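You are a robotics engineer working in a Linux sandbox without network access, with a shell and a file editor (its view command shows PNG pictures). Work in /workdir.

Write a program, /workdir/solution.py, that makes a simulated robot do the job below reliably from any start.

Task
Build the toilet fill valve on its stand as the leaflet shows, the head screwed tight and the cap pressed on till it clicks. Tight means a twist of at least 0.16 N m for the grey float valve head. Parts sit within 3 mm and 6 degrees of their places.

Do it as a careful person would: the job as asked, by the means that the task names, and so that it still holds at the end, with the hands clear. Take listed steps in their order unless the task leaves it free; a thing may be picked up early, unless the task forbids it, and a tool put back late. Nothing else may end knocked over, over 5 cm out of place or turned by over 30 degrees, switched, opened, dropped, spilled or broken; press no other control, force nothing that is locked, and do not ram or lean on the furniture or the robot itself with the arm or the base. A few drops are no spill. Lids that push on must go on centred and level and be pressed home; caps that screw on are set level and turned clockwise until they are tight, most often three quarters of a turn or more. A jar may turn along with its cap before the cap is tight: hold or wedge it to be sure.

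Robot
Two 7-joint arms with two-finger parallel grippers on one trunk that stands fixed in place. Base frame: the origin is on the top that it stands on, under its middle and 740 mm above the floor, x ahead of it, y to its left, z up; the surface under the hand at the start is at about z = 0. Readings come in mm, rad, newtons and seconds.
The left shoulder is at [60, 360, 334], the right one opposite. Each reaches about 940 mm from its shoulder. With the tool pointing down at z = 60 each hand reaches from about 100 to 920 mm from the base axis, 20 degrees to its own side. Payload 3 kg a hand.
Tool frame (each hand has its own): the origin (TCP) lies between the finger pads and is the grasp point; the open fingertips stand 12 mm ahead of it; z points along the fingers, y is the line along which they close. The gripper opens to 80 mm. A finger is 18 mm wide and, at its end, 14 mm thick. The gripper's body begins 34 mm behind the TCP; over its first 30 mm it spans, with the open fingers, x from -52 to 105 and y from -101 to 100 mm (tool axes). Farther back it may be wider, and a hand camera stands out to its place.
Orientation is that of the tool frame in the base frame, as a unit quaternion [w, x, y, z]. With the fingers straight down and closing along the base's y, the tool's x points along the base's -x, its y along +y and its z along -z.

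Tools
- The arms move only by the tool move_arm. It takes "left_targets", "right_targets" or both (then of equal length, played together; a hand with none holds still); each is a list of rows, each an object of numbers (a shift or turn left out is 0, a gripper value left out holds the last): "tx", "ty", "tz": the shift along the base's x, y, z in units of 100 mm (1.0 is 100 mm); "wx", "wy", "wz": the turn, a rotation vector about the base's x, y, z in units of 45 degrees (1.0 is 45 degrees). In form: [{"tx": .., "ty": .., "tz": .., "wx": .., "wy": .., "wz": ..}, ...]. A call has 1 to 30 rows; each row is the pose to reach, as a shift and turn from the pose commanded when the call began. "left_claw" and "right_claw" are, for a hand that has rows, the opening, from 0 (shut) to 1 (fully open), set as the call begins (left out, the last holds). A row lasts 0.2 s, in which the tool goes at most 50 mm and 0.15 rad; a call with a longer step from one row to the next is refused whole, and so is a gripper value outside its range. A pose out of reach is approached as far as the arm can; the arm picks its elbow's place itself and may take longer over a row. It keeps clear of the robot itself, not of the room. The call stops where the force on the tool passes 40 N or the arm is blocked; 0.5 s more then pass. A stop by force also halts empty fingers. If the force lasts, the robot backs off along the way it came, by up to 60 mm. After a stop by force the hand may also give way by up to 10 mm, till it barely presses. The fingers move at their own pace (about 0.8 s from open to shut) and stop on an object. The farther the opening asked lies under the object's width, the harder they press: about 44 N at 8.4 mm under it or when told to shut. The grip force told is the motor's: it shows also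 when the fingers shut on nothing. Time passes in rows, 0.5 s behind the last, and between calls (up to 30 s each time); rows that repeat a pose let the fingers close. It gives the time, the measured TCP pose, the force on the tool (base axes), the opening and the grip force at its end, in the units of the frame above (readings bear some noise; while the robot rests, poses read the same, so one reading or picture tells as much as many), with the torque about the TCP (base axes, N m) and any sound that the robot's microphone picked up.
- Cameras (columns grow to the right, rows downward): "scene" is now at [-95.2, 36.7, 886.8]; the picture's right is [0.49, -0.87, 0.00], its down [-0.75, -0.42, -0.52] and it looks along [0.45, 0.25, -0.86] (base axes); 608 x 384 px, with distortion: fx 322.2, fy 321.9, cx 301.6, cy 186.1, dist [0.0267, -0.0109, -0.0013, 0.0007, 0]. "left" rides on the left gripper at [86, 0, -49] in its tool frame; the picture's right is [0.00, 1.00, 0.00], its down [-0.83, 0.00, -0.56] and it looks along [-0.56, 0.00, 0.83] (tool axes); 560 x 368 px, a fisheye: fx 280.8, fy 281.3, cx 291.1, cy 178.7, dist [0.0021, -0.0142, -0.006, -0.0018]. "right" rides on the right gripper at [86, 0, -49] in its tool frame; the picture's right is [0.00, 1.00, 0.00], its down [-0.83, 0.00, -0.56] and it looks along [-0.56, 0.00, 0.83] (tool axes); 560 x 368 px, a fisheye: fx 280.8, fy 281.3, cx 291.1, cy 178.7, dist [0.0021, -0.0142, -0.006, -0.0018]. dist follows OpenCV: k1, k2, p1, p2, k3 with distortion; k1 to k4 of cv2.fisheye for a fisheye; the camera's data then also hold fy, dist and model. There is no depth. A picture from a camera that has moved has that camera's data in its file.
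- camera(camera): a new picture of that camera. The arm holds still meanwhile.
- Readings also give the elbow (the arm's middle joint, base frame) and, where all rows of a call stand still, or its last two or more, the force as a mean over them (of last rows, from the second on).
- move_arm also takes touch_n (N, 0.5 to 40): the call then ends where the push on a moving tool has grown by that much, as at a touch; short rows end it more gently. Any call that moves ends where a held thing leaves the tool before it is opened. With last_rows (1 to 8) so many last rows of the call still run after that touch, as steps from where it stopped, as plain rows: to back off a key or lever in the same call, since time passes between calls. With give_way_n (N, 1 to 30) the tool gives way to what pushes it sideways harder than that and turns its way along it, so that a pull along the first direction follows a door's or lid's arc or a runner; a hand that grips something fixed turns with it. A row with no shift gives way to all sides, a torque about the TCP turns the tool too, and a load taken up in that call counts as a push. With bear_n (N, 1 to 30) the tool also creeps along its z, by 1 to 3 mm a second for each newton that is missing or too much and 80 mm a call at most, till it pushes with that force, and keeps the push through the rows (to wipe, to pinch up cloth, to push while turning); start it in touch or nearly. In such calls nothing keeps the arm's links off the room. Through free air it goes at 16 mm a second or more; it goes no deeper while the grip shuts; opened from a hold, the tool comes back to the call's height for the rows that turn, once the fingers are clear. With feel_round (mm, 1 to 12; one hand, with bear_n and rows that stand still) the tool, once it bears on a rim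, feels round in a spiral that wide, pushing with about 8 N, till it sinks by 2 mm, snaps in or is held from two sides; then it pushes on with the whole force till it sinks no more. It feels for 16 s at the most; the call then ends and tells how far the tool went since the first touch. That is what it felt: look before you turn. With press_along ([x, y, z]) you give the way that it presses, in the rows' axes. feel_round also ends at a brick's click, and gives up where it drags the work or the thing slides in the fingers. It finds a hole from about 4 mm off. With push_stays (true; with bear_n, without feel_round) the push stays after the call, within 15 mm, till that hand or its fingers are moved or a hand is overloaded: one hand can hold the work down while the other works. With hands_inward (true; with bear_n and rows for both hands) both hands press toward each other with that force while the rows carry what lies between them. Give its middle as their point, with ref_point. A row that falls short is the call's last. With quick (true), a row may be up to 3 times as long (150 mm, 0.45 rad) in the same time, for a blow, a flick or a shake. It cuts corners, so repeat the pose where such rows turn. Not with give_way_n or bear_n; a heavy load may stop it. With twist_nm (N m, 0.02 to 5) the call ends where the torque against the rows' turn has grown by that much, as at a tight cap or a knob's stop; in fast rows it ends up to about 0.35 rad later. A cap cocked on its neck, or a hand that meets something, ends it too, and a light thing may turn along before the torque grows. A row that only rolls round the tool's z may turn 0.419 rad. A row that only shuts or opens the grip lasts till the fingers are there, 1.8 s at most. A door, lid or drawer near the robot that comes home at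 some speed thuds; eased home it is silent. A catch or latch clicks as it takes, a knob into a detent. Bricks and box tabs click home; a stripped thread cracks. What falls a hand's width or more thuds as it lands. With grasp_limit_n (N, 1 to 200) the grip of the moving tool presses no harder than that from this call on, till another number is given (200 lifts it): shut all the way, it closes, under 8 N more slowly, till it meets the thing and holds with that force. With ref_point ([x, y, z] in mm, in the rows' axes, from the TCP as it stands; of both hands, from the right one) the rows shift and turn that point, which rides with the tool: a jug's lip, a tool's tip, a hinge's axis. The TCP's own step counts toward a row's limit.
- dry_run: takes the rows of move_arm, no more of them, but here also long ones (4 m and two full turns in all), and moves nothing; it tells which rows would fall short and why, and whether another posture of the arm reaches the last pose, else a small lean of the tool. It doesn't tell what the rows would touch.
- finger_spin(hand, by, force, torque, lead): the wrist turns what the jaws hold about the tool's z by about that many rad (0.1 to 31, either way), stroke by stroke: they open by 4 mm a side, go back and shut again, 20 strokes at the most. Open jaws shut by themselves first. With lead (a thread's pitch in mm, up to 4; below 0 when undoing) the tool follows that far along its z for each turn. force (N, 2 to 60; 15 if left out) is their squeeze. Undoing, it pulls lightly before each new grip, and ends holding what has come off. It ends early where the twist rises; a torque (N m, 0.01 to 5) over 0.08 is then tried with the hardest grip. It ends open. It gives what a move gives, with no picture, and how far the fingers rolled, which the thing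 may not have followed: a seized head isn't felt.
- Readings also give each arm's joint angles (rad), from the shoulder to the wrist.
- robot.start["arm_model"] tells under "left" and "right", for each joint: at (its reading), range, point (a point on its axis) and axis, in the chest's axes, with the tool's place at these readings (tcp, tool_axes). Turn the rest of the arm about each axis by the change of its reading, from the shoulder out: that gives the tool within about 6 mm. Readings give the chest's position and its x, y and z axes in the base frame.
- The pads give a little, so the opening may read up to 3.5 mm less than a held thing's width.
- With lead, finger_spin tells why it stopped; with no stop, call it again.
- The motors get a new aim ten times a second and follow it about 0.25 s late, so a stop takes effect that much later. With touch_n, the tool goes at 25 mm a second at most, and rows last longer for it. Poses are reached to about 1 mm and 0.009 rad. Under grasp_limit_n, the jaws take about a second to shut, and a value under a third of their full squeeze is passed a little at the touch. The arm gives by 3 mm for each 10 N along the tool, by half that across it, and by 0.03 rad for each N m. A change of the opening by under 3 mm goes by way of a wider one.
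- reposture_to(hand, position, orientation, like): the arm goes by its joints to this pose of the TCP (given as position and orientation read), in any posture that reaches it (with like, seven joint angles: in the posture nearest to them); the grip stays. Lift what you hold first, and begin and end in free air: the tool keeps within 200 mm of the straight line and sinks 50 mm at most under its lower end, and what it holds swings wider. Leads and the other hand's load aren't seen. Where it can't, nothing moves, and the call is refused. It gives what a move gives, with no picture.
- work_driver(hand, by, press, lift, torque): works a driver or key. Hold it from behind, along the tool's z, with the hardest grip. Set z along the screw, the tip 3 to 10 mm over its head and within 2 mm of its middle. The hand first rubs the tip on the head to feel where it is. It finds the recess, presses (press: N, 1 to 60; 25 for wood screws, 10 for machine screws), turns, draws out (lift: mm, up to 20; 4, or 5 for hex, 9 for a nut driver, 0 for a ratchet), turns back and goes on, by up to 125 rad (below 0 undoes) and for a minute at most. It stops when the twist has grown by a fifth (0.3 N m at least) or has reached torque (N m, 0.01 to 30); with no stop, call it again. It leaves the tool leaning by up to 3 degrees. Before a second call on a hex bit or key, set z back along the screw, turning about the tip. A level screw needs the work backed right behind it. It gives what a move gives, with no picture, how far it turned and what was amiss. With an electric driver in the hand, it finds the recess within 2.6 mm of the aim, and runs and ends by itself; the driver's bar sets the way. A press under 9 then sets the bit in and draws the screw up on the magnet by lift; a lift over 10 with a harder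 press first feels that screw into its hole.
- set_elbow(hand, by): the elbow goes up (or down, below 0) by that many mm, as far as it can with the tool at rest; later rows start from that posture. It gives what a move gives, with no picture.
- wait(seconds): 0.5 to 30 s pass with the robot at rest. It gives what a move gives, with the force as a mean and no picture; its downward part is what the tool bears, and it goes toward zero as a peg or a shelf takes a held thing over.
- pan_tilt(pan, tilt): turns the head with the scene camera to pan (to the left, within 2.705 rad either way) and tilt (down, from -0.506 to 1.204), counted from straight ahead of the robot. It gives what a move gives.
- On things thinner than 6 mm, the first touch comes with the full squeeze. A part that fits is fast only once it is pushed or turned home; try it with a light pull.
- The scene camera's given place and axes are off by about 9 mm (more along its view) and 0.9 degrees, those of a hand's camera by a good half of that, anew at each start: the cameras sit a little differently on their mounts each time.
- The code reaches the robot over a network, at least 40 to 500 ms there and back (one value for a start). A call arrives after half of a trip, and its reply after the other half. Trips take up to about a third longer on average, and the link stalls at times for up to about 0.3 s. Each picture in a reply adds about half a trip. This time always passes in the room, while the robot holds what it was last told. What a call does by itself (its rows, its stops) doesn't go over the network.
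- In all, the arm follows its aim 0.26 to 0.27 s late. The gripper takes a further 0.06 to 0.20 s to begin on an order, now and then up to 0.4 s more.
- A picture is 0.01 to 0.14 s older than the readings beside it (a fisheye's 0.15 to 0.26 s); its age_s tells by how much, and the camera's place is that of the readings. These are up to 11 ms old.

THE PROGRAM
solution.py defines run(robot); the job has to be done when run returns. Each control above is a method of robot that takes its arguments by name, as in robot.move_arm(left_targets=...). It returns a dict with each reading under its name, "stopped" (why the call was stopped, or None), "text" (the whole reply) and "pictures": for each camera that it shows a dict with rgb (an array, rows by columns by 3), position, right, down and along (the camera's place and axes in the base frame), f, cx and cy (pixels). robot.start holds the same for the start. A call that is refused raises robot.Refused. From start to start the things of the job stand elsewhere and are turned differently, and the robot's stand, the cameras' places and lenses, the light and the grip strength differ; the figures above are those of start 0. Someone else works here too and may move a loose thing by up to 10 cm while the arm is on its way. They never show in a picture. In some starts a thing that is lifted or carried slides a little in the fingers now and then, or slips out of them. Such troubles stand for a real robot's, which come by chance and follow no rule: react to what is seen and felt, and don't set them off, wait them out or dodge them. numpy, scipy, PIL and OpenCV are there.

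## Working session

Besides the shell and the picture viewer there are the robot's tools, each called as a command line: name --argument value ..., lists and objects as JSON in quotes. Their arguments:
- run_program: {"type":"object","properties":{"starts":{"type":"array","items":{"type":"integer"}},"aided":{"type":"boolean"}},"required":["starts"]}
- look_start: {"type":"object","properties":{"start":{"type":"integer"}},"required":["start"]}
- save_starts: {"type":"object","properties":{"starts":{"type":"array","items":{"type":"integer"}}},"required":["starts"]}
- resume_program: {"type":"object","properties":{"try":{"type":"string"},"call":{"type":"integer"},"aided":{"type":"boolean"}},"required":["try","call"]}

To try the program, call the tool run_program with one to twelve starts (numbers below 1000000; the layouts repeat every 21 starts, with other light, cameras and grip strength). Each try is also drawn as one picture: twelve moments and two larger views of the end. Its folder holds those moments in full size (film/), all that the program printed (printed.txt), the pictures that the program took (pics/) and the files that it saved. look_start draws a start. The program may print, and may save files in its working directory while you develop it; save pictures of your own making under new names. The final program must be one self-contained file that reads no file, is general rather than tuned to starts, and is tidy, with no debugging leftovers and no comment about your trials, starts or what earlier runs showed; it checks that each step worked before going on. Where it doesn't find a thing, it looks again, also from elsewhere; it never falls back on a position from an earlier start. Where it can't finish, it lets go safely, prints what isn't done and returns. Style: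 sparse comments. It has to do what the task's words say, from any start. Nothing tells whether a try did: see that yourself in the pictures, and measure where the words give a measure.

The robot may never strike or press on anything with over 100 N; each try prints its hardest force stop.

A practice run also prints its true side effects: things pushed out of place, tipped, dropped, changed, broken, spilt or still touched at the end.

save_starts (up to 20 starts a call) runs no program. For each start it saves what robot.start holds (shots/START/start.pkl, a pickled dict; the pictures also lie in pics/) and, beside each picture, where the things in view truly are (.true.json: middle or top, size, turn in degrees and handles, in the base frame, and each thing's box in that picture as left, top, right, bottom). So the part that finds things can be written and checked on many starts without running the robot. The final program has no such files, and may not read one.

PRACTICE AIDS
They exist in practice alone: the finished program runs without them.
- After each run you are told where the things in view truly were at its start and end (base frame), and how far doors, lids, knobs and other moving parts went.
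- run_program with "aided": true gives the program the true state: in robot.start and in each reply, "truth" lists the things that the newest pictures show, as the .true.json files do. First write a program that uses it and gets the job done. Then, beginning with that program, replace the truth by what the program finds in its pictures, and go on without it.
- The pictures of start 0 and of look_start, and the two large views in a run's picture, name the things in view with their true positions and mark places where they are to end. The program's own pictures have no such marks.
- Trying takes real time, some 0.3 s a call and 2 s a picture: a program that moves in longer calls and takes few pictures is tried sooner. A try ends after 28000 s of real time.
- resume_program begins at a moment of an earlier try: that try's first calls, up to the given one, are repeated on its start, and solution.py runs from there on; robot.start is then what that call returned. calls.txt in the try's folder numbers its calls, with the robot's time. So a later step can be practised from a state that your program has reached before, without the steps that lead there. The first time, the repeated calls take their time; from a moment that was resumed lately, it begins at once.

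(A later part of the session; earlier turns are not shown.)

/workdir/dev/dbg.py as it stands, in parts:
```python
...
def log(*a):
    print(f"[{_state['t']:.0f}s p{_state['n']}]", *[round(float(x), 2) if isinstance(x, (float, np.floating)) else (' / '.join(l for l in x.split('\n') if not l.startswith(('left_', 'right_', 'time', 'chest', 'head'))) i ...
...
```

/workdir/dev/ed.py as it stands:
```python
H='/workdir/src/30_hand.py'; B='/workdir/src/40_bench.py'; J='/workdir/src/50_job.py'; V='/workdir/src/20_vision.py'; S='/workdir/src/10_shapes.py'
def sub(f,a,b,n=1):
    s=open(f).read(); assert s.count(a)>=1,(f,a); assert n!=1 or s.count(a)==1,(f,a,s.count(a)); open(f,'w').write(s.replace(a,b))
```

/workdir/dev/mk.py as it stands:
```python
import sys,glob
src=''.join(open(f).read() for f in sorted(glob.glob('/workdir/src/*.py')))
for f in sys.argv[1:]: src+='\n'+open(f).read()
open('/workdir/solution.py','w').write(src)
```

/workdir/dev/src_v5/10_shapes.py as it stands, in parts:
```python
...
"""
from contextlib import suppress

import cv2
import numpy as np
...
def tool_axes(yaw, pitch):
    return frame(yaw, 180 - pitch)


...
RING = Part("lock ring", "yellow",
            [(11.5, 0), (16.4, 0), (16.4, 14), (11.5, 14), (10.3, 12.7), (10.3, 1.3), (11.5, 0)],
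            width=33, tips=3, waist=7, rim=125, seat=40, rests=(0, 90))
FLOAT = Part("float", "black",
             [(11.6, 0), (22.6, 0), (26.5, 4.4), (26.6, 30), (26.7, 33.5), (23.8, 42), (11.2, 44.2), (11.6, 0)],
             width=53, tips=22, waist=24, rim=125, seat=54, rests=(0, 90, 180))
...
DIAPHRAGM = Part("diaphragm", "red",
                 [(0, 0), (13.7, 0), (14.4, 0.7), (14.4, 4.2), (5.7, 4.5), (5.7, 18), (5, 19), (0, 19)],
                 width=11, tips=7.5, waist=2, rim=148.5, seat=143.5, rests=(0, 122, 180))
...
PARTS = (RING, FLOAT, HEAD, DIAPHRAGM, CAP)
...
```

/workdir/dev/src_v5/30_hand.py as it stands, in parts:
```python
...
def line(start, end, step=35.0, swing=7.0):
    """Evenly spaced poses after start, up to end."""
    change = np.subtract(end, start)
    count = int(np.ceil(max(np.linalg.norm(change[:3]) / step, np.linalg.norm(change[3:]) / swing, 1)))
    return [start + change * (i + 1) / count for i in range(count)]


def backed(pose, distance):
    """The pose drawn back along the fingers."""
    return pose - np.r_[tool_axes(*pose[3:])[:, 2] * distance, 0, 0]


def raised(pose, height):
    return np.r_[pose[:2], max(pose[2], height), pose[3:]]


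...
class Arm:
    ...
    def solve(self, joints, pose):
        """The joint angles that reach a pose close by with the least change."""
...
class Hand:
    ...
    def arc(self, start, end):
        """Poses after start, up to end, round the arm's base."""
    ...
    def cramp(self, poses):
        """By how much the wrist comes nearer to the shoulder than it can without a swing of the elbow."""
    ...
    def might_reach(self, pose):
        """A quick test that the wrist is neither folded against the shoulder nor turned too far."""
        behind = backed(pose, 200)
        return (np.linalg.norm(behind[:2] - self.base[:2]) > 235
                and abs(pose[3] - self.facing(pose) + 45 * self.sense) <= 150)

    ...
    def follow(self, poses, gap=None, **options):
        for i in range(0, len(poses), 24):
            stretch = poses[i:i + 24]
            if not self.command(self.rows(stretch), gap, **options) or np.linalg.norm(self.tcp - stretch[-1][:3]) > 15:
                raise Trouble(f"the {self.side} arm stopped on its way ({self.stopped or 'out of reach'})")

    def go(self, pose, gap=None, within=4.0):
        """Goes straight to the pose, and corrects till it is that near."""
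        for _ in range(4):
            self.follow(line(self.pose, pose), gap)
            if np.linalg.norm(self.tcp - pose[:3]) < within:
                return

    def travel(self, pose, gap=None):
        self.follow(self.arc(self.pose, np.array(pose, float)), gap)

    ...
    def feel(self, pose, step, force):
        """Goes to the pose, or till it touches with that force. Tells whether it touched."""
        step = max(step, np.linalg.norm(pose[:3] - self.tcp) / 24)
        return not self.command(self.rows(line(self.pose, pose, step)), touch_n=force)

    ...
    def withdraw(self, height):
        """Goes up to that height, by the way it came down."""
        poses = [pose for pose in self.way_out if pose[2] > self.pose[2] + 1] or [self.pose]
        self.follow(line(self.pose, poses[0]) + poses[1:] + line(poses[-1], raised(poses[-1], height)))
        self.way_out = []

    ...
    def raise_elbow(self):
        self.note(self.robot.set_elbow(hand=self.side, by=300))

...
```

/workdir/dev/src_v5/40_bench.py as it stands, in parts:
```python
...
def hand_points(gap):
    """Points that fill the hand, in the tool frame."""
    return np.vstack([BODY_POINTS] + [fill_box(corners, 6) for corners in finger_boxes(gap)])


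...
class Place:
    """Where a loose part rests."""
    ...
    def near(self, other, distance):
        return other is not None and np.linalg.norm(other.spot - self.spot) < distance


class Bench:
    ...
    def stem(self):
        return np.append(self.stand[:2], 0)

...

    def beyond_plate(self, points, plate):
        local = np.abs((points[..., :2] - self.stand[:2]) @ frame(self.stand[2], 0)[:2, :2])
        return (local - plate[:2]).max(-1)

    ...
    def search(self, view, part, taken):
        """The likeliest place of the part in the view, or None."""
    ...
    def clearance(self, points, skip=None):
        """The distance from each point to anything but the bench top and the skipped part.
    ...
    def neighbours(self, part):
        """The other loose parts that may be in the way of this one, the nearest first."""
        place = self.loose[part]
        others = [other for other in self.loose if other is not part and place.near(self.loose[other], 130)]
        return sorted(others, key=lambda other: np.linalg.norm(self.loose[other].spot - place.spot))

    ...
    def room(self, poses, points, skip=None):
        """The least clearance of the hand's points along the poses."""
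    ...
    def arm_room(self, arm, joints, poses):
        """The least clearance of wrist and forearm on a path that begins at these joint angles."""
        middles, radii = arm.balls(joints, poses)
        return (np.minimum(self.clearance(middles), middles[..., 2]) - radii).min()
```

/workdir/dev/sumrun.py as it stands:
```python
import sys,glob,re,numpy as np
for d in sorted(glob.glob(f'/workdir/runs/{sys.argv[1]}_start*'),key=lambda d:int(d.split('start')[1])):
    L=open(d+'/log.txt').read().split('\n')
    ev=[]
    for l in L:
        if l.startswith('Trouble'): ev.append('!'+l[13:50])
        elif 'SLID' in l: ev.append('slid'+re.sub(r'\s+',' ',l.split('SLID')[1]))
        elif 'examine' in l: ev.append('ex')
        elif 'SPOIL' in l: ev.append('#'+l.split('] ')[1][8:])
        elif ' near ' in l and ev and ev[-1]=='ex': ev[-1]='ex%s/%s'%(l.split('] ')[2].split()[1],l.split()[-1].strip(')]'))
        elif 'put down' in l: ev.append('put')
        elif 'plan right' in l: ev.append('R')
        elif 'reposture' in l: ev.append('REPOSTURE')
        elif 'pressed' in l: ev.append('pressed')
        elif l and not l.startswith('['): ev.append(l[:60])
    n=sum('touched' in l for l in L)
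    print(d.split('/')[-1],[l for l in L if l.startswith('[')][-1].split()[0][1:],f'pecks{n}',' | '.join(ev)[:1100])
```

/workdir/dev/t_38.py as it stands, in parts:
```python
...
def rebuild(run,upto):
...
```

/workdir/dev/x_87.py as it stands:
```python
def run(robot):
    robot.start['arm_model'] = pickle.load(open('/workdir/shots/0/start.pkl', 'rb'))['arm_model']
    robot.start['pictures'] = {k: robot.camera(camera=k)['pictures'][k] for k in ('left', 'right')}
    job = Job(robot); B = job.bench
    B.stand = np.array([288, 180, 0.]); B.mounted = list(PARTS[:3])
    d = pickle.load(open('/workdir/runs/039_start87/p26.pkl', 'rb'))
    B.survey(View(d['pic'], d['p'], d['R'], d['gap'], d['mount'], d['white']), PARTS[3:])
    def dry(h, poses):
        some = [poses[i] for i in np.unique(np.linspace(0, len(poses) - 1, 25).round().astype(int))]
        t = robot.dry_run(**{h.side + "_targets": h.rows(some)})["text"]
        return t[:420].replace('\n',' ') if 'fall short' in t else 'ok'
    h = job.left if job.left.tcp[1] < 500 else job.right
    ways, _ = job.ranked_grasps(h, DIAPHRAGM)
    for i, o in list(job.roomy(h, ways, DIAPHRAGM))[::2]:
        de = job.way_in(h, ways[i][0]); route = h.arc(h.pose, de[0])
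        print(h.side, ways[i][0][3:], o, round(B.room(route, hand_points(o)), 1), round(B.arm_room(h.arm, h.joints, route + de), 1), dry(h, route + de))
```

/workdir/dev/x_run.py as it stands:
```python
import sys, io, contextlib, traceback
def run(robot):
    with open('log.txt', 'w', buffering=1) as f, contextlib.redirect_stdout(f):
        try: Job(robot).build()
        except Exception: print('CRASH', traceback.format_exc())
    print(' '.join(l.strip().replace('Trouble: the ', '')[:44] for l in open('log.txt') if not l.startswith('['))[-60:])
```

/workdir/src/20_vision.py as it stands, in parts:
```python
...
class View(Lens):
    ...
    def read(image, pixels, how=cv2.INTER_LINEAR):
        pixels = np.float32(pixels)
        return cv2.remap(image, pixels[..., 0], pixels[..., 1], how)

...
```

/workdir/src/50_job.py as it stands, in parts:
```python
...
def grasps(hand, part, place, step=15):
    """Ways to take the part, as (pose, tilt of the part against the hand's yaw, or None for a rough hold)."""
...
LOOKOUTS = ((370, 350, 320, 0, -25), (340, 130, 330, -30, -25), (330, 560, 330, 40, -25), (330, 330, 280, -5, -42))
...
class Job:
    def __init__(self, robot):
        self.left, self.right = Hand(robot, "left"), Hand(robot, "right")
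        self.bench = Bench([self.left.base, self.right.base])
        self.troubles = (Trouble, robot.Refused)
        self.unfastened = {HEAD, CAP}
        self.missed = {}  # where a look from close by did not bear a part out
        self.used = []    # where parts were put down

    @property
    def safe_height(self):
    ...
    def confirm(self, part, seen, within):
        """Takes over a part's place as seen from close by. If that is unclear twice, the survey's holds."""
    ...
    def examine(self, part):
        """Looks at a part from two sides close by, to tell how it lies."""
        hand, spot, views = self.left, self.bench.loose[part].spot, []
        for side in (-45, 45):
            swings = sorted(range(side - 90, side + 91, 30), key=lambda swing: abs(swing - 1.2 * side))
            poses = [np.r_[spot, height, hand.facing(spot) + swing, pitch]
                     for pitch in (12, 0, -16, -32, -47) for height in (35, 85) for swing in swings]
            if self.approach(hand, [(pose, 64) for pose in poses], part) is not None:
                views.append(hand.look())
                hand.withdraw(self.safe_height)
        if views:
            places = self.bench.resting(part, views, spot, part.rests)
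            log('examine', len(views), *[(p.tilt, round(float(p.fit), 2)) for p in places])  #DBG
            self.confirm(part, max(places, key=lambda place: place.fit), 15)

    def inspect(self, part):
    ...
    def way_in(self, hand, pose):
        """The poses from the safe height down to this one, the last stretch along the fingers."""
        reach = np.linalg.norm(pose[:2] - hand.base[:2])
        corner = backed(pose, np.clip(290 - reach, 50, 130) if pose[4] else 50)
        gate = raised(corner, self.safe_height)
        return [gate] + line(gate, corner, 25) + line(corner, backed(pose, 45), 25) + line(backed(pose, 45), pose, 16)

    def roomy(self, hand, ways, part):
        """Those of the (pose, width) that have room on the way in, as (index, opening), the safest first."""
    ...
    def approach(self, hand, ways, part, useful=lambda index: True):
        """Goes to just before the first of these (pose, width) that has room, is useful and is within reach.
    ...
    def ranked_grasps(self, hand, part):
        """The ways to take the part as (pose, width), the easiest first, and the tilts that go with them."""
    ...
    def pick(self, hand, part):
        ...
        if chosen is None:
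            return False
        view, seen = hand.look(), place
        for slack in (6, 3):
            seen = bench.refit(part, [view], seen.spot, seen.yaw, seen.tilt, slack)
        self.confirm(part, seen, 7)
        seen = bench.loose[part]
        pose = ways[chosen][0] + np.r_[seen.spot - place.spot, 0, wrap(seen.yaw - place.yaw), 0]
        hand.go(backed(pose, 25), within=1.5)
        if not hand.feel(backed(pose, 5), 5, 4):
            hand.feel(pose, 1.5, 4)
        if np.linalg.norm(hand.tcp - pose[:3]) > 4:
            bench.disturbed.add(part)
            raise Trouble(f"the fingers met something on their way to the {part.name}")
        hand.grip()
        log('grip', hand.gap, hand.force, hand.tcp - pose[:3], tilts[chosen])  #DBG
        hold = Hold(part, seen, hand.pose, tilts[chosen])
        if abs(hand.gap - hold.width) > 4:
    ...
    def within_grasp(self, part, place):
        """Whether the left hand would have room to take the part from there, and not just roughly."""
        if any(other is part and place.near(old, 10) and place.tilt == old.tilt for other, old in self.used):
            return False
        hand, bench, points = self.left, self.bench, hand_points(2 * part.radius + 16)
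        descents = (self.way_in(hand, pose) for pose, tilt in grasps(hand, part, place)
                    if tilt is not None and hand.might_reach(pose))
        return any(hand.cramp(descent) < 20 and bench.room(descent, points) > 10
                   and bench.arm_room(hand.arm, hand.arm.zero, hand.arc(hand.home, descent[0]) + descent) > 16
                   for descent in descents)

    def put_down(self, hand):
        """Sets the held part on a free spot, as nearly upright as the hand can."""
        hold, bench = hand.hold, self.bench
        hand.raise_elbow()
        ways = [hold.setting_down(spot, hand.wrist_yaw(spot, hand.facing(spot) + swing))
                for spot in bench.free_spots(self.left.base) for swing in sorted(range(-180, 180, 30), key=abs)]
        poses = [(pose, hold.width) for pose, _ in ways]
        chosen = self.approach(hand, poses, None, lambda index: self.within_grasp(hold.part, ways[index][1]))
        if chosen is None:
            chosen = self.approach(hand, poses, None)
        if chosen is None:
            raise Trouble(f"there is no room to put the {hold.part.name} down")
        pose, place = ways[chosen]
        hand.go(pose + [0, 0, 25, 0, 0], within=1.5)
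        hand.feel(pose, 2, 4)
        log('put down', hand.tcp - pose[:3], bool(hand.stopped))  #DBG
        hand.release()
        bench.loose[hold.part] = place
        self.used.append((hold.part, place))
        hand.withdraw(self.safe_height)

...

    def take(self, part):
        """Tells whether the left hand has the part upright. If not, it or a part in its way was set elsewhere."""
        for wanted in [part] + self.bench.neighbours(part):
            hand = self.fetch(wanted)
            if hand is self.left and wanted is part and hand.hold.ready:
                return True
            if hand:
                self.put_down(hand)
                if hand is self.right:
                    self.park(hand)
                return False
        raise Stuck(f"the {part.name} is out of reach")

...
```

```bash
cd /workdir/dev && cat > t_87b.py <<'E'
from t_38 import *
run='039_start87'; job=rebuild(run,26); B=job.bench; h=job.left
goal=np.array(LOOKOUTS[0],float)
for pose in h.arc(h.pose,goal): h.joints=h.arm.solve(h.joints,pose)
h.pose=goal; h.tcp=goal[:3]
def way(pose,back):
    corner=backed(pose,back); gate=raised(corner,job.safe_height)
    return [gate]+line(gate,corner,25)+line(corner,backed(pose,45),25)+line(backed(pose,45),pose,16)
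for spot in ((158.5,271),):
  B.loose[DIAPHRAGM]=Place(DIAPHRAGM,*spot,0,0,0)
  G=[p for p,t in grasps(h,DIAPHRAGM,B.loose[DIAPHRAGM],10)]
  for back in (130,90,50,None):
    print('back',back)
    for pitch in (-58,-53,-47,-40,-32):
        s=''
        for pose in sorted([g for g in G if g[4]==pitch and -135<g[3]<50],key=lambda g:g[3]):
            de=way(pose,back) if back else line(backed(pose,45),pose,16)
            r=min(B.clearance(p[:3]+hand_points(21)@tool_axes(*p[3:]).T,DIAPHRAGM).min() for p in de)
            if r>0:
                a=B.arm_room(h.arm,h.joints,h.arc(h.pose,de[0])+de)
                if a>0: s+=f" {'' if h.might_reach(pose) else 'X'}{pose[3]:.0f}:{r:.0f},{a:.0f},c{h.cramp(de):.0f}"
        print(pitch,s)
E
python3 t_87b.py
```

```text
back 130
-58 
-53 
-47 
-40  -92:3,18,c0
-32 
back 90
-58 
-53 
-47 
-40  -92:3,18,c0
-32 
back 50
-58 
-53 
-47 
-40  -92:3,12,c4
-32 
back None
-58 
-53 
-47 
-40  -92:3,18,c0
-32 
```

```bash
cd /workdir/dev && cat > t_87c.py <<'E'
from t_38 import *
import lib
run='039_start87'; job=rebuild(run,26); B=job.bench; h=job.left
goal=np.array(LOOKOUTS[0],float)
for pose in h.arc(h.pose,goal): h.joints=h.arm.solve(h.joints,pose)
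h.pose=goal; h.tcp=goal[:3]
lib.PITCHES=(-53,-47,-43,-40,-36,-32,-28,-24,24,27,30,33)
pts=hand_points(21)
B.loose[DIAPHRAGM]=Place(DIAPHRAGM,158.3,271,0,0,0)
G=[p for p,t in grasps(h,DIAPHRAGM,B.loose[DIAPHRAGM],4) if h.might_reach(p)]
for n in (3,0):
    B.mounted=list(PARTS[:n])
    if n==0: B.loose[RING]=Place(RING,219,321,0,0,0); B.loose[FLOAT]=Place(FLOAT,383,217,0,0,0)
    print('mounted',n)
    for pitch in lib.PITCHES:
        s=''
        for pose in sorted([g for g in G if g[4]==pitch],key=lambda g:g[3]):
            de=job.way_in(h,pose); r=B.room(de,pts,DIAPHRAGM)
            if r>1:
                a=B.arm_room(h.arm,h.joints,h.arc(h.pose,de[0])+de)
                if a>1: s+=f" {pose[3]:.0f}:{r:.0f},{a:.0f},c{h.cramp(de):.0f}"
        if s: print(pitch,s)
E
python3 t_87c.py; grep -h "plan left \[ *15[0-9]\.[0-9]* *27" ../runs/0[23]*/log.txt | cut -c1-80 | sort -k6,7 | awk '{print $7,$8,$9,$10}' | sort | uniq -c | head -20
```

```text
mounted 3
-40  -90:1,20,c0
33  -234:2,7,c21 -198:4,4,c20
mounted 0
-43  -86:2,24,c0
-40  -90:2,20,c0 -86:2,25,c0
33  -234:8,30,c21 -230:8,27,c21 -226:6,24,c21 -202:5,25,c21 -198:5,28,c20
      1 271.14 22.47 -197.19 33.
      1 272.11 22.47 -196.65 33.
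      1 35. 2.32 12. ]
      1 54.55 35. -117.68 12.
```

```bash
cd /workdir/dev && cat > t_87d.py <<'E'
exec(open('t_87c.py').read().split('for n in')[0])
B.mounted=list(PARTS[:3])
for yaw,pitch in ((-5,-32),(0,-40),(10,-40),(0,-47),(10,-47),(20,-47),(0,-53),(10,-53),(-85,-40),(-95,-40),(-85,-47),(-95,-47),(-105,-47),(-198,33),(-234,33)):
    pose=[g for g in G if g[4]==pitch][0].copy() if any(g[4]==pitch for g in G) else None; pose[3]=yaw
    s=''
    for name,de in (('end',line(backed(pose,45),pose,16)),('all',job.way_in(h,pose))):
        W=np.array([p[:3]+pts@tool_axes(*p[3:]).T for p in de]); c=B.clearance(W,DIAPHRAGM)
        db=np.linalg.norm(W[...,:2]-h.base[:2],axis=-1); near=np.linalg.norm(W[...,:2]-B.stem[:2],axis=-1)<60
        k=np.unravel_index(db.argmin(),db.shape)
        s+=f" | {name} stem {c[near].min() if near.any() else 99:.0f} base {db.min():.0f} at z {W[k][2]:.0f} pt {pts[k[1]].round()}"
    print(yaw,pitch,h.might_reach(pose),s,'arm %.0f'%B.arm_room(h.arm,h.joints,h.arc(h.pose,de[0])+de),'c%.0f'%h.cramp(de))
E
python3 t_87d.py
```

```text
-5 -32 False  | end stem 3 base 79 at z 132 pt [110.  15. -60.] | all stem 2 base 79 at z 132 pt [110.  15. -60.] arm 18 c26
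0 -40 True  | end stem -17 base 91 at z 139 pt [110.  15. -60.] | all stem -17 base 91 at z 139 pt [110.  15. -60.] arm 21 c0
10 -40 False  | end stem -4 base 89 at z 61 pt [ 19. 102. -34.] | all stem -11 base 89 at z 61 pt [ 19. 102. -34.] arm 16 c0
0 -47 True  | end stem -17 base 100 at z 144 pt [110.  15. -60.] | all stem -18 base 100 at z 144 pt [110.  15. -60.] arm 10 c0
10 -47 True  | end stem -10 base 93 at z 59 pt [ 19. 102. -34.] | all stem -11 base 93 at z 59 pt [ 19. 102. -34.] arm 8 c0
20 -47 True  | end stem 1 base 76 at z 59 pt [ 19. 102. -34.] | all stem 1 base 76 at z 59 pt [ 19. 102. -34.] arm 8 c0
0 -53 True  | end stem -19 base 105 at z 22 pt [ 9. 24. 12.] | all stem -19 base 105 at z 22 pt [ 9. 24. 12.] arm -2 c0
10 -53 True  | end stem -15 base 97 at z 58 pt [ 19. 102. -34.] | all stem -16 base 97 at z 58 pt [ 19. 102. -34.] arm -4 c0
-85 -40 True  | end stem -2 base 91 at z 139 pt [110. -15. -60.] | all stem -2 base 91 at z 139 pt [110. -15. -60.] arm 27 c0
-95 -40 False  | end stem 9 base 87 at z 61 pt [  19. -102.  -34.] | all stem 9 base 87 at z 61 pt [  19. -102.  -34.] arm 16 c0
-85 -47 True  | end stem -7 base 100 at z 144 pt [110. -15. -60.] | all stem -7 base 100 at z 144 pt [110. -15. -60.] arm 26 c0
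-95 -47 True  | end stem 9 base 92 at z 59 pt [  19. -102.  -34.] | all stem 9 base 92 at z 59 pt [  19. -102.  -34.] arm 13 c0
-105 -47 True  | end stem 20 base 74 at z 59 pt [  19. -102.  -34.] | all stem 20 base 74 at z 59 pt [  19. -102.  -34.] arm -4 c0
-198 33 True  | end stem 4 base 108 at z 89 pt [-53. -15. -45.] | all stem 4 base 108 at z 89 pt [-53. -15. -45.] arm 4 c20
-234 33 True  | end stem 3 base 111 at z 89 pt [-53.  15. -45.] | all stem 3 base 111 at z 89 pt [-53.  15. -45.] arm 6 c21
```

```bash
cd /workdir && python3 - <<'E'
s=open('dev/x_87.py').read()
s=s[:s.index("    h = job.left if")]+'''    h = job.left; pts = hand_points(21); B.bases = []
    G = [p for p, t in grasps(h, DIAPHRAGM, B.loose[DIAPHRAGM], 90)]
    for yaw, pitch in ((-95, -47), (-100, -47), (-105, -47), (-95, -40), (-100, -40), (-105, -40), (-98, -53), (-95, -32), (22, -47), (25, -40), (15, -40), (0, -32)):
        pose = [g for g in G if g[4] == pitch][0].copy(); pose[3] = yaw
        de = job.way_in(h, pose); route = h.arc(h.pose, de[0])
        W = np.array([p[:3] + pts @ tool_axes(*p[3:]).T for p in de])
        r, a, t = B.room(de, pts, DIAPHRAGM), B.arm_room(h.arm, h.joints, route + de), dry(h, route + de)
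        out = f"{yaw} {pitch} {h.might_reach(pose)} base {np.linalg.norm(W[..., :2] - h.base[:2], axis=-1).min():.0f} room {r:.0f} arm {a:.0f} {t[27:105] or t}"
        if t == 'ok' and r > 2 and a > 2:
            try:
                h.follow(route, 21); h.way_out = de[::-1]; h.follow(de[1:-3]); h.go(backed(pose, 25), within=1.5)
                h.feel(backed(pose, 5), 5, 4) or h.feel(pose, 1.5, 4)
                out += f" DID {h.tcp - pose[:3]} {(h.stopped or '')[:80]}"
            except Trouble as e: out += f" FAIL {h.tcp - pose[:3]} {str(e)[32:120]}"
            h.withdraw(job.safe_height); h.travel(LOOKOUTS[0]); h.raise_elbow()
        print(out)
'''
open('dev/x_87b.py','w').write(s)
E
python3 dev/mk.py dev/dbg.py dev/x_87b.py
```

```text
(no output)
```

resume_program --try "039_start87" --call 211

```text
start 87: the program ran to its end; ended at 364 s after 14 calls; force stops 0; side effects: none; picture: runs/043_start87/film.png
truly, at the start (base frame, mm): yellow lock ring middle [219.0, 321.0, 7.0], turned -74.0 degrees; black float middle [383.0, 217.0, 22.0], turned -101.0 degrees; red diaphragm middle [158.0, 271.0, 10.0], turned -90.0 degrees; grey float valve head middle [401.0, 330.0, 19.0], turned -106.0 degrees; teal top cap middle [360.0, 433.0, 14.0], turned -111.0 degrees; mixer lever middle [249.0, -137.0, 128.0], turned -35.0 degrees; fill valve leaflet middle [568.0, 282.0, 133.0], turned -87.0 degrees; chrome dome middle [268.0, -110.0, 100.0], turned -35.0 degrees; mixer leaflet middle [547.0, -240.0, 133.0], turned -90.0 degrees
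truly, at the end (base frame, mm): yellow lock ring middle [288.0, 180.0, 47.0], turned -79.0 degrees; black float middle [288.0, 180.0, 76.0], turned -101.0 degrees; red diaphragm middle [158.0, 271.0, 10.0], turned -90.0 degrees; grey float valve head middle [288.0, 180.0, 130.0], turned -139.0 degrees; teal top cap middle [360.0, 433.0, 14.0], turned -111.0 degrees; mixer lever middle [249.0, -137.0, 128.0], turned -35.0 degrees; fill valve leaflet middle [568.0, 282.0, 133.0], turned -87.0 degrees; chrome dome middle [268.0, -110.0, 100.0], turned -35.0 degrees; mixer leaflet middle [547.0, -240.0, 133.0], turned -90.0 degrees; new cartridge middle [357.0, -246.0, 33.0], turned -35.0 degrees; scrap tray middle [318.0, -365.0, 13.0], turned -90.0 degrees
-95 -47 True base 92 room -7 arm 27  row 24, 25, 26 (row 24: the arm would meet the robot's body; short by 14.0 mm
-100 -47 True base 83 room -9 arm -34  row 24, 25, 26 (row 24: the arm would meet the robot's body; short by 13.0 mm
-105 -47 True base 74 room -4 arm -33  row 23, 24, 25, 26 (row 23: the arm would meet the robot's body; short by 7.0
-95 -40 False base 87 room 3 arm -4  row 22, 23, 24, 25 (row 22: joint 4 at its end (1 is at the shoulder); short 
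-100 -40 False base 79 room 3 arm -68  row 23, 24, 25, 26 (row 23: the arm would meet the robot's body; short by 4.0
-105 -40 False base 70 room 3 arm -73  row 23, 24, 25, 26 (row 23: the arm would meet the robot's body; short by 12.
-98 -53 True base 90 room -14 arm 25  row 24, 25, 26 (row 24: the arm would meet the robot's body; short by 7.0 mm 
-95 -32 False base 82 room 9 arm -49  row 23, 24, 25 (row 23: the arm would meet the robot's body; short by 16.0 mm
22 -47 True base 73 room 4 arm 28  row 16, 17, 18, 19 (row 16: the arm would meet the robot's body; short by 5.0
25 -40 False base 63 room 8 arm 4  row 16, 17, 18, 19 (row 16: the arm would meet the robot's body; short by 17.
15 -40 False base 80 room -0 arm 14  row 16, 17, 18 (row 16: the arm would meet the robot's body; short by 14.0 mm
0 -32 False base 83 room -2 arm 13  row 17, 18, 19 (row 17: the arm would meet the robot's body; short by 13.0 mm
```

```bash
cd /workdir && python3 - <<'E'
import glob,re,ast
rows=[]
for f in sorted(glob.glob('runs/0[23]*/log.txt')):
    L=open(f).read().split('\n')
    for a,b in zip(L,L[1:]):
        if ' examine ' in a and ' near ' in b:
            fits={int(t):float(v) for t,v in re.findall(r'\((\d+), ([\d.]+)\)',a)}
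            m=re.search(r'\], (\d+)\)\]$',b)
            if not m or len(fits)<2 or 0 not in fits: continue
            t=int(m.group(1)); other=max((v,k) for k,v in fits.items() if k)
            rows.append((t<20,round(fits[0]-other[0],2),other[1],tuple(fits),f[5:16]))
up=sorted(r for r in rows if r[0]); dn=sorted((r for r in rows if not r[0]),reverse=True)
print(len(up),[r[1:] for r in up[:9]]); print(len(dn),[r[1:] for r in dn[:9]])
E
for f in runs/03[3589]*/log.txt; do awk '/grip 4[23]/{g=1} g&&/touched|felt|set on/{gsub(/[\[\]]/," "); if($0~/set on/){printf "set%d|",$7; g=0; exit} else printf "%s%.0f ",substr($3,1,1),$6}' $f; done; echo
```

```text
119 [(-0.66, 180, (0, 122, 180), '039_start87'), (-0.07, 180, (0, 122, 180), '039_start87'), (-0.06, 67, (0, 67, 90, 180), '030_start16'), (-0.05, 90, (0, 90, 180), '033_start42'), (-0.04, 180, (0, 122, 180), '039_start87'), (-0.03, 90, (0, 67, 90, 180), '029_start1/'), (0.03, 90, (0, 67, 90, 180), '029_start1/'), (0.03, 180, (0, 122, 180), '031_start24'), (0.05, 180, (0, 90, 180), '031_start25')]
128 [(0.55, 90, (0, 90), '027_start16'), (0.49, 90, (0, 90), '030_start2/'), (0.34, 90, (0, 90), '030_start16'), (-0.02, 90, (0, 90, 180), '027_start0/'), (-0.03, 90, (0, 90), '030_start16'), (-0.04, 67, (0, 67, 90, 180), '033_start39'), (-0.05, 90, (0, 67, 90, 180), '033_start39'), (-0.06, 90, (0, 67, 90, 180), '033_start39'), (-0.08, 180, (0, 67, 90, 180), '033_start40')]
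t122 f117 set117|t117 set117|t123 f118 set117|t122 f117 set117|t117 set117|t122 f117 set117|t122 f117 set117|t122 f117 set117|t117 set117|t124 f117 set117|t117 set117|t123 f117 set116|t122 f117 set117|t117 set117|t117 set117|t128 f121 set121|t123 f117 set116|t117 set117|t122 f117 set117|t122 f117 set116|t123 f117 set117|t122 f116 set116|t123 f118 set117|t123 f117 set117|t123 f118 set117|t122 f117 set117|t117 set117|t123 f117 set117|t117 set117|t123 f123 t117 set117|t117 set117|t117 set117|t123 f117 set116|t117 set117|t123 f117 set116|t118 set118|t124 f117 set117|t122 f117 set116|
```

```bash
cd /workdir/dev && python3 - <<'E'
from ed import *
sub(S,'from contextlib import suppress\n','from contextlib import suppress\nfrom copy import copy\n')
sub(B,'''    def beyond_plate(self, points, plate):''','''    def at_turn_of(self, part):
        """The bench as it will be when that part is in the hand to be fitted."""
        later, index = copy(self), PARTS.index(part)
        later.mounted = list(PARTS[:index])
        later.loose = {other: place for other, place in self.loose.items() if other in PARTS[index + 1:]}
        return later

    def beyond_plate(self, points, plate):''')
sub(J,'''        """Whether the left hand would have room to take the part from there, and not just roughly."""
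        if any(other is part and place.near(old, 10) and place.tilt == old.tilt for other, old in self.used):
            return False
        hand, bench, points = self.left, self.bench, hand_points(2 * part.radius + 16)
''','''        """Whether the left hand will have ample room to take the part from there when its turn comes."""
        hand, bench, points = self.left, self.bench.at_turn_of(part), hand_points(2 * part.radius + 16)
''')
sub(J,'''        chosen = self.approach(hand, poses, None, lambda index: self.within_grasp(hold.part, ways[index][1]))
''','''
        def useful(index):
            place = ways[index][1]
            tried = any(part is hold.part and place.near(old, 10) and place.tilt == old.tilt for part, old in self.used)
            return not tried and self.within_grasp(hold.part, place)

        chosen = self.approach(hand, poses, None, useful)
''')
E
cat > t_hem.py <<'E'
from t_38 import *
import os, lib
from multiprocessing import Pool
runs=sorted(os.path.basename(os.path.dirname(f)) for f in glob.glob('../runs/03[0-9]*/log.txt'))
def choice(job,part):
    h=job.left; ways,t=job.ranked_grasps(h,part)
    for i,o in job.roomy(h,ways,part): return np.round(ways[i][0][3:]).tolist(),o-ways[i][1]
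def work(run):
    out=[]
    txt=open(f'../runs/{run}/log.txt').read()
    k=int(re.search(r'p(\d+)\] survey',txt).group(1)); job=rebuild(run,k); B=job.bench; h=job.left
    goal=np.array(LOOKOUTS[0],float)
    for pose in h.arc(h.pose,goal): h.joints=h.arm.solve(h.joints,pose)
    h.pose=goal; B.mounted=[RING]; del B.loose[RING]
    for part in PARTS[2:]:
        t=time.time()
        if part in B.loose and not job.within_grasp(part,B.loose[part]):
            t=time.time()-t; now=choice(job,part); job.bench=B.at_turn_of(part); job.bench.loose[part]=B.loose[part]
            out.append((int(run.split('start')[1])%21,part.name,B.loose[part].spot.round().tolist(),'now',now,'later',choice(job,part),round(t,1))); job.bench=B
    return out
lay={int(r.split('start')[1])%21:r for r in runs if 'survey' in open(f'../runs/{r}/log.txt').read()}
with Pool(2) as P:
    for o in P.map(work,[lay[k] for k in sorted(lay)]):
        for x in o: print(*x)
E
OMP_NUM_THREADS=1 timeout 550 python3 t_hem.py
```

```text
1 diaphragm [205.0, 274.0] now ([-61.0, -24.0], 16) later None 0.4
2 diaphragm [170.0, 264.0] now ([-91.0, -40.0], 16) later None 0.3
3 diaphragm [159.0, 271.0] now ([-87.0, -40.0], 10) later ([-92.0, -40.0], 10) 0.3
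9 diaphragm [185.0, 255.0] now ([-235.0, 24.0], 16) later None 0.3
```

```bash
cd /workdir/dev && python3 - <<'E'
from ed import *
sub(J,'''    def take(self, part):
        """Tells whether the left hand has the part upright. If not, it or a part in its way was set elsewhere."""
        for wanted in [part] + self.bench.neighbours(part):
''','''    def shut_in(self):
        """The parts that the left hand could hardly get at once the float is on."""
        moved = {FLOAT} | {part for part, _ in self.used}
        return [part for part, place in self.bench.loose.items()
                if part not in moved and not self.within_grasp(part, place)]

    def take(self, part):
        """Tells whether the left hand has the part upright. If not, it or another part was set elsewhere."""
        early = self.shut_in() if part is FLOAT else []
        for wanted in early + [part] + self.bench.neighbours(part):
''')
sub(J,'''        self.used = []    # where parts were put down
''','''        self.used = []    # where parts were put down
        self.untouched = set(PARTS)
''')
sub(J,'''            self.confirm(part, max(places, key=lambda place: place.fit), 15)
''','''            favour = 0.12 * (part in self.untouched)
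            self.confirm(part, max(places, key=lambda place: place.fit + favour * (place.tilt == 0)), 15)
''')
sub(J,'''        hand.go(backed(pose, 25), within=1.5)
        if not hand.feel''','''        self.untouched.discard(part)
        hand.go(backed(pose, 25), within=1.5)
        if not hand.feel''')
E
cd .. && python3 dev/mk.py dev/dbg.py dev/x_run.py
```

```text
(no output)
```

run_program --starts '[87,108,129,150,85,86,93,107]' --aided true

```text
start 87: the program ran to its end; ended at 578 s after 341 calls; force stops 0; side effects: none; picture: runs/044_start87/film.png
truly, at the start (base frame, mm): yellow lock ring middle [219.0, 321.0, 7.0], turned -74.0 degrees; black float middle [383.0, 217.0, 22.0], turned -101.0 degrees; red diaphragm middle [158.0, 271.0, 10.0], turned -90.0 degrees; grey float valve head middle [401.0, 330.0, 19.0], turned -106.0 degrees; teal top cap middle [360.0, 433.0, 14.0], turned -111.0 degrees; mixer lever middle [249.0, -137.0, 128.0], turned -35.0 degrees; fill valve leaflet middle [568.0, 282.0, 133.0], turned -87.0 degrees; chrome dome middle [268.0, -110.0, 100.0], turned -35.0 degrees; mixer leaflet middle [547.0, -240.0, 133.0], turned -90.0 degrees
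truly, at the end (base frame, mm): yellow lock ring middle [288.0, 180.0, 47.0], turned -69.0 degrees; black float middle [289.0, 180.0, 76.0], turned -100.0 degrees; grey float valve head middle [288.0, 180.0, 130.0], turned -124.0 degrees; teal top cap middle [288.0, 180.0, 155.0], turned -148.0 degrees; mixer lever middle [249.0, -137.0, 128.0], turned -35.0 degrees; chrome dome middle [268.0, -110.0, 100.0], turned -35.0 degrees; mixer leaflet middle [547.0, -240.0, 133.0], turned -90.0 degrees; new cartridge middle [357.0, -246.0, 33.0], turned -35.0 degrees; scrap tray middle [318.0, -365.0, 13.0], turned -90.0 degrees
ing is no longer where it was seen. The fill valve is built.

start 108: the program ran to its end; ended at 557 s after 332 calls; force stops 0; side effects: none; picture: runs/044_start108/film.png
truly, at the start (base frame, mm): yellow lock ring middle [219.0, 321.0, 7.0], turned -74.0 degrees; black float middle [383.0, 217.0, 22.0], turned -101.0 degrees; red diaphragm middle [158.0, 271.0, 10.0], turned -90.0 degrees; grey float valve head middle [401.0, 330.0, 19.0], turned -106.0 degrees; teal top cap middle [360.0, 433.0, 14.0], turned -111.0 degrees; fill valve leaflet middle [568.0, 282.0, 133.0], turned -87.0 degrees; mixer lever middle [249.0, -137.0, 128.0], turned -35.0 degrees; chrome dome middle [268.0, -110.0, 100.0], turned -35.0 degrees; mixer leaflet middle [547.0, -240.0, 133.0], turned -90.0 degrees
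truly, at the end (base frame, mm): yellow lock ring middle [288.0, 180.0, 47.0], turned -79.0 degrees; black float middle [288.0, 179.0, 76.0], turned -117.0 degrees; grey float valve head middle [288.0, 180.0, 130.0], turned -124.0 degrees; teal top cap middle [288.0, 180.0, 155.0], turned -149.0 degrees; mixer lever middle [249.0, -137.0, 128.0], turned -35.0 degrees; chrome dome middle [268.0, -110.0, 100.0], turned -35.0 degrees; mixer leaflet middle [547.0, -240.0, 133.0], turned -90.0 degrees; new cartridge middle [357.0, -246.0, 33.0], turned -35.0 degrees; scrap tray middle [318.0, -365.0, 13.0], turned -90.0 degrees
oat is no longer where it was seen. The fill valve is built.

start 129: the program ran to its end; ended at 486 s after 317 calls; force stops 0; side effects: none; picture: runs/044_start129/film.png
truly, at the start (base frame, mm): yellow lock ring middle [219.0, 321.0, 7.0], turned -74.0 degrees; black float middle [383.0, 217.0, 22.0], turned -101.0 degrees; red diaphragm middle [158.0, 271.0, 10.0], turned -90.0 degrees; grey float valve head middle [401.0, 330.0, 19.0], turned -106.0 degrees; teal top cap middle [360.0, 433.0, 14.0], turned -111.0 degrees; fill valve leaflet middle [568.0, 282.0, 133.0], turned -87.0 degrees; mixer leaflet middle [547.0, -240.0, 133.0], turned -90.0 degrees; mixer lever middle [249.0, -137.0, 128.0], turned -35.0 degrees; chrome dome middle [268.0, -110.0, 100.0], turned -35.0 degrees
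truly, at the end (base frame, mm): yellow lock ring middle [288.0, 180.0, 47.0], turned -84.0 degrees; black float middle [289.0, 180.0, 76.0], turned -101.0 degrees; grey float valve head middle [288.0, 180.0, 130.0], turned -125.0 degrees; teal top cap middle [288.0, 180.0, 155.0], turned -148.0 degrees; mixer lever middle [249.0, -137.0, 128.0], turned -35.0 degrees; chrome dome middle [268.0, -110.0, 100.0], turned -35.0 degrees; mixer leaflet middle [547.0, -240.0, 133.0], turned -90.0 degrees; new cartridge middle [357.0, -246.0, 33.0], turned -35.0 degrees; scrap tray middle [318.0, -365.0, 13.0], turned -90.0 degrees
The fill valve is built.

start 150: the program ran to its end; ended at 486 s after 318 calls; force stops 0; side effects: none; picture: runs/044_start150/film.png
truly, at the start (base frame, mm): yellow lock ring middle [219.0, 321.0, 7.0], turned -74.0 degrees; black float middle [383.0, 217.0, 22.0], turned -101.0 degrees; red diaphragm middle [158.0, 271.0, 10.0], turned -90.0 degrees; grey float valve head middle [401.0, 330.0, 19.0], turned -106.0 degrees; teal top cap middle [360.0, 433.0, 14.0], turned -111.0 degrees; fill valve leaflet middle [568.0, 282.0, 133.0], turned -87.0 degrees; mixer lever middle [249.0, -137.0, 128.0], turned -35.0 degrees; mixer leaflet middle [547.0, -240.0, 133.0], turned -90.0 degrees; chrome dome middle [268.0, -110.0, 100.0], turned -35.0 degrees
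truly, at the end (base frame, mm): yellow lock ring middle [288.0, 180.0, 47.0], turned -84.0 degrees; black float middle [288.0, 181.0, 76.0], turned -100.0 degrees; grey float valve head middle [288.0, 180.0, 130.0], turned -123.0 degrees; teal top cap middle [288.0, 180.0, 155.0], turned -148.0 degrees; mixer lever middle [249.0, -137.0, 128.0], turned -35.0 degrees; chrome dome middle [268.0, -110.0, 100.0], turned -35.0 degrees; mixer leaflet middle [547.0, -240.0, 133.0], turned -90.0 degrees; new cartridge middle [357.0, -246.0, 33.0], turned -35.0 degrees; scrap tray middle [318.0, -365.0, 13.0], turned -90.0 degrees
The fill valve is built.

start 85: the program ran to its end; ended at 548 s after 350 calls; force stops 0; side effects: none; picture: runs/044_start85/film.png
truly, at the start (base frame, mm): yellow lock ring middle [278.0, 323.0, 7.0], turned -95.0 degrees; black float middle [406.0, 278.0, 22.0], turned -103.0 degrees; red diaphragm middle [204.0, 274.0, 10.0], turned -65.0 degrees; grey float valve head middle [383.0, 367.0, 19.0], turned -71.0 degrees; teal top cap middle [296.0, 497.0, 14.0], turned -51.0 degrees; mixer leaflet middle [547.0, -240.0, 133.0], turned -90.0 degrees; fill valve leaflet middle [565.0, 338.0, 133.0], turned -94.0 degrees; mixer lever middle [249.0, -137.0, 128.0], turned -35.0 degrees; chrome dome middle [268.0, -110.0, 100.0], turned -35.0 degrees
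truly, at the end (base frame, mm): yellow lock ring middle [288.0, 180.0, 47.0], turned -109.0 degrees; black float middle [287.0, 180.0, 76.0], turned -113.0 degrees; grey float valve head middle [288.0, 180.0, 130.0], turned -95.0 degrees; teal top cap middle [288.0, 180.0, 155.0], turned -106.0 degrees; mixer lever middle [249.0, -137.0, 128.0], turned -35.0 degrees; chrome dome middle [268.0, -110.0, 100.0], turned -35.0 degrees; mixer leaflet middle [547.0, -240.0, 133.0], turned -90.0 degrees; new cartridge middle [357.0, -246.0, 33.0], turned -35.0 degrees; scrap tray middle [318.0, -365.0, 13.0], turned -90.0 degrees
agm is no longer where it was seen. The fill valve is built.

start 86: the program ran to its end; ended at 504 s after 310 calls; force stops 0; side effects: none; picture: runs/044_start86/film.png
truly, at the start (base frame, mm): yellow lock ring middle [198.0, 171.0, 7.0], turned -50.0 degrees; black float middle [389.0, 333.0, 22.0], turned -84.0 degrees; red diaphragm middle [169.0, 263.0, 10.0], turned -81.0 degrees; grey float valve head middle [399.0, 427.0, 19.0], turned -95.0 degrees; teal top cap middle [336.0, 463.0, 14.0], turned -86.0 degrees; fill valve leaflet middle [546.0, 299.0, 133.0], turned -91.0 degrees; mixer lever middle [249.0, -137.0, 128.0], turned -35.0 degrees; chrome dome middle [268.0, -110.0, 100.0], turned -35.0 degrees
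truly, at the end (base frame, mm): yellow lock ring middle [288.0, 180.0, 47.0], turned 22.0 degrees; black float middle [288.0, 179.0, 76.0], turned -102.0 degrees; grey float valve head middle [288.0, 180.0, 130.0], turned -130.0 degrees; teal top cap middle [288.0, 180.0, 155.0], turned -131.0 degrees; mixer lever middle [249.0, -137.0, 128.0], turned -35.0 degrees; chrome dome middle [268.0, -110.0, 100.0], turned -35.0 degrees; mixer leaflet middle [547.0, -240.0, 133.0], turned -90.0 degrees; new cartridge middle [357.0, -246.0, 33.0], turned -35.0 degrees; scrap tray middle [318.0, -365.0, 13.0], turned -90.0 degrees
The fill valve is built.

start 93: the program ran to its end; ended at 451 s after 306 calls; force stops 0; side effects: none; picture: runs/044_start93/film.png
truly, at the start (base frame, mm): yellow lock ring middle [403.0, 206.0, 7.0], turned -71.0 degrees; black float middle [371.0, 283.0, 22.0], turned -69.0 degrees; red diaphragm middle [184.0, 255.0, 10.0], turned -123.0 degrees; grey float valve head middle [406.0, 392.0, 19.0], turned -85.0 degrees; teal top cap middle [398.0, 504.0, 14.0], turned -75.0 degrees; fill valve leaflet middle [561.0, 285.0, 133.0], turned -86.0 degrees; mixer leaflet middle [547.0, -240.0, 133.0], turned -90.0 degrees; mixer lever middle [249.0, -137.0, 128.0], turned -35.0 degrees; chrome dome middle [268.0, -110.0, 100.0], turned -35.0 degrees
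truly, at the end (base frame, mm): yellow lock ring middle [288.0, 180.0, 47.0], turned -75.0 degrees; black float middle [288.0, 180.0, 76.0], turned -78.0 degrees; grey float valve head middle [288.0, 180.0, 130.0], turned -113.0 degrees; teal top cap middle [288.0, 180.0, 155.0], turned -120.0 degrees; mixer lever middle [249.0, -137.0, 128.0], turned -35.0 degrees; chrome dome middle [268.0, -110.0, 100.0], turned -35.0 degrees; mixer leaflet middle [547.0, -240.0, 133.0], turned -90.0 degrees; new cartridge middle [357.0, -246.0, 33.0], turned -35.0 degrees; scrap tray middle [318.0, -365.0, 13.0], turned -90.0 degrees
The fill valve is built.

start 107: the program ran to its end; ended at 534 s after 308 calls; force stops 0; side effects: none; picture: runs/044_start107/film.png
truly, at the start (base frame, mm): yellow lock ring middle [198.0, 171.0, 7.0], turned -50.0 degrees; black float middle [389.0, 333.0, 22.0], turned -84.0 degrees; red diaphragm middle [169.0, 263.0, 10.0], turned -81.0 degrees; grey float valve head middle [399.0, 427.0, 19.0], turned -95.0 degrees; teal top cap middle [336.0, 463.0, 14.0], turned -86.0 degrees; fill valve leaflet middle [546.0, 299.0, 133.0], turned -91.0 degrees; mixer lever middle [249.0, -137.0, 128.0], turned -35.0 degrees; chrome dome middle [268.0, -110.0, 100.0], turned -35.0 degrees; mixer leaflet middle [547.0, -240.0, 133.0], turned -90.0 degrees
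truly, at the end (base frame, mm): yellow lock ring middle [288.0, 180.0, 47.0], turned 34.0 degrees; black float middle [288.0, 179.0, 76.0], turned -103.0 degrees; grey float valve head middle [288.0, 180.0, 130.0], turned -129.0 degrees; teal top cap middle [288.0, 180.0, 155.0], turned -129.0 degrees; mixer lever middle [249.0, -137.0, 128.0], turned -35.0 degrees; chrome dome middle [268.0, -110.0, 100.0], turned -35.0 degrees; mixer leaflet middle [547.0, -240.0, 133.0], turned -90.0 degrees; new cartridge middle [357.0, -246.0, 33.0], turned -35.0 degrees; scrap tray middle [318.0, -365.0, 13.0], turned -90.0 degrees
The fill valve is built.
```

```bash
cd /workdir && python3 dev/sumrun.py 044 | cut -c1-200; for s in 87 108 129 150 85 86 93 107; do echo $s $(grep -B9 "put down" runs/044_start$s/log.txt | grep "over\|plan\|put down" | sed 's/.*p[0-9]*\] //; s/  */ /g' | cut -c1-62 | grep -v plan | tr '\n' '|'); done
```

```text
044_start85 541s pecks5 !diaphragm is no longer where it was s | ex0/0 | put | ex0/0 | The fill valve is built.
044_start86 497s pecks5 put | The fill valve is built.
044_start87 570s pecks5 !lock ring is no longer where it was s | ex0/0 | put | The fill valve is built.
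044_start93 445s pecks5 put | The fill valve is built.
044_start107 526s pecks5 put | The fill valve is built.
044_start108 550s pecks5 put | !float is no longer where it was seen. | ex0/0 | The fill valve is built.
044_start129 480s pecks5 put | The fill valve is built.
044_start150 479s pecks5 put | The fill valve is built.
87 over left [ 155.94 274.11 22.47 -196.9 33. ] 23.62 29.62|over left [264.32 530.54 21.66 -50. 33. ] 0 45.74|put down [-0.79 -0.2 2.84] True|
108 over left [ 155.43 273.22 22.47 -197.34 33. ] 23.6 28.69|over left [263.59 531.43 22.4 -50. 32.84] 0 45.69|put down [ 1.45 -1.11 0.2 ] True|
129 over left [ 155.76 273.87 22.47 -197. 33. ] 23.65 29.46|over left [264.42 530.33 22.76 -50. 33. ] 0 46.2|put down [ 0.91 -0.19 -0.56] True|
150 over left [ 155.18 273.51 22.47 -197.29 33. ] 23.74 29.03|over left [ 264.26 531.49 22.43 -140. 33. ] 0 63.32|put down [ 0.68 -0.06 1.57] False|
85 over left [172.44 226.63 22.12 -49.82 -24. ] 16.63 24.51|over left [118.23 29. 21.3 -50. -23.98] 0 14.29|put down [ 0.67 -0.86 -0.3 ] True|
86 over left [166.7 265.53 22.48 -91.5 -40. ] 0 32.3|over left [290.81 553.36 23.2 -20. -40.02] 0 27.71|put down [ 1.42 -1.43 -0.4 ] False|
93 over left [182.55 258.59 22.45 -54.58 -32. ] 1.16 8.22|over left [262.87 530.31 22.1 40. -32.03] 0 67.8|put down [ 0.37 0.42 -0.3 ] True|
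107 over left [166.42 266.01 22.27 -91.45 -47. ] 0 55.93|over left [317.78 575.51 22.2 -50. -46.75] 0 26.56|put down [-0.45 2.32 1.3 ] False|
```

```bash
cd /workdir && python3 - <<'E'
import glob,re,numpy as np
seen=set()
for f in sorted(glob.glob('runs/0[2-4]*/log.txt')):
    t=open(f).read()
    if 'SPOIL' in t: continue
    L=t.split('\n'); st=f.split('start')[1].split('/')[0]
    for i,l in enumerate(L):
        if l.startswith('Trouble') and 'slipped' in l: break
        if l.startswith('Trouble') and 'no longer' in l:
            nm=l.split('the ')[1].split(' is')[0][-4:]
            pat=re.escape(nm)+r"', \[([-\d.]+), ([-\d.]+)\]"
            a=[re.search(pat,x) for x in L[:i] if 'survey' in x and nm in x]; b=[re.search(pat,x) for x in L[i:] if 'survey' in x and nm in x]
            if a and b and st not in seen:
                seen.add(st); p,q=np.array(a[-1].groups(),float),np.array(b[0].groups(),float)
                print(f"{st}:{nm} {p.round().astype(int)}>{q.round().astype(int)} d{np.linalg.norm(p-q):.0f} base{np.linalg.norm(q-[60,360]):.0f} stem{np.linalg.norm(q-[288,180]):.0f}",end=' | ')
            break
E
echo; cat dev/x_spoil.py | head -50
```

```text
1:ring [278 323]>[227 346] d56 base168 stem177 | 3:ring [219 321]>[291 288] d80 base242 stem108 | 7:ring [191 288]>[171 236] d55 base166 stem130 | 8: cap [307 504]>[374 430] d100 base321 stem264 | 11:loat [427 335]>[385 365] d52 base325 stem209 | 17:loat [406 314]>[338 373] d90 base278 stem199 | 6:ragm [194 304]>[175 235] d72 base170 stem126 | 24:ring [219 321]>[318 325] d99 base260 stem148 | 25: cap [276 512]>[215 505] d61 base212 stem333 | 27:ring [302 289]>[301 374] d85 base241 stem194 | 28:ring [193 287]>[160 244] d54 base153 stem143 | 31: cap [299 450]>[276 517] d71 base267 stem337 | 39:ring [194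 240]>[217 311] d75 base164 stem149 | 40:head [380 385]>[406 457] d77 base359 stem301 | 69:loat [386 320]>[336 380] d78 base277 stem206 | 73:head [398 362]>[370 448] d90 base322 stem280 | 71:ring [302 296]>[383 317] d84 base326 stem167 | 75:ring [199 221]>[143 210] d57 base171 stem148 | 76:loat [377 336]>[333 301] d56 base279 stem129 | 94:ragm [227 367]>[216 301] d67 base167 stem141 | 108:loat [383 217]>[344 295] d87 base291 stem128 | 85:ragm [204 274]>[180 228] d52 base178 stem118 | 87:ring [219 321]>[221 271] d50 base184 stem113 | 
_fit = Job.fit
def spoil(job, part, steps):
    global PITCHES
    bench, hand = job.bench, job.left
    job.locate(part, 0)
    keep = PITCHES
    try:
        PITCHES = (33, -53, -58)
        ok = job.pick(hand, part)
    finally:
        PITCHES = keep
    if not ok:
        log('SPOIL no way', part.name); return
    lean = hand.hold.values[2]
    hand.hold.tilt = lean + 55 if lean > 0 else lean - 33
    job.within_grasp = lambda *a: True
    try: job.put_down(hand)
    finally: del job.within_grasp
    bench.disturbed.add(part)
    if steps == 2:
        job.locate(part, 0); job.examine(part); p = bench.loose[part]
        if p.tilt == 90:
            bench.loose[part] = Place(part, *p.spot, p.yaw + 180, 90, 0)
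            job.confirm = lambda *a: None
            try:
                if job.pick(hand, part): job.put_down(hand)
            finally: del job.confirm
def fit(job, part):
    rng = np.random.default_rng(int(job.left.robot.start['pictures']['left']['f'] * 1000) + PARTS.index(part))
    steps = {RING: 1, DIAPHRAGM: 1, HEAD: int(rng.integers(0, 3))}.get(part, int(rng.integers(1, 3)))
    try:
        if steps: spoil(job, part, steps)
    except job.troubles as t:
        job.recover(t); job.bench.disturbed.add(part)
    log('SPOILED', part.name, steps)
    _fit(job, part)
Job.fit = fit
```

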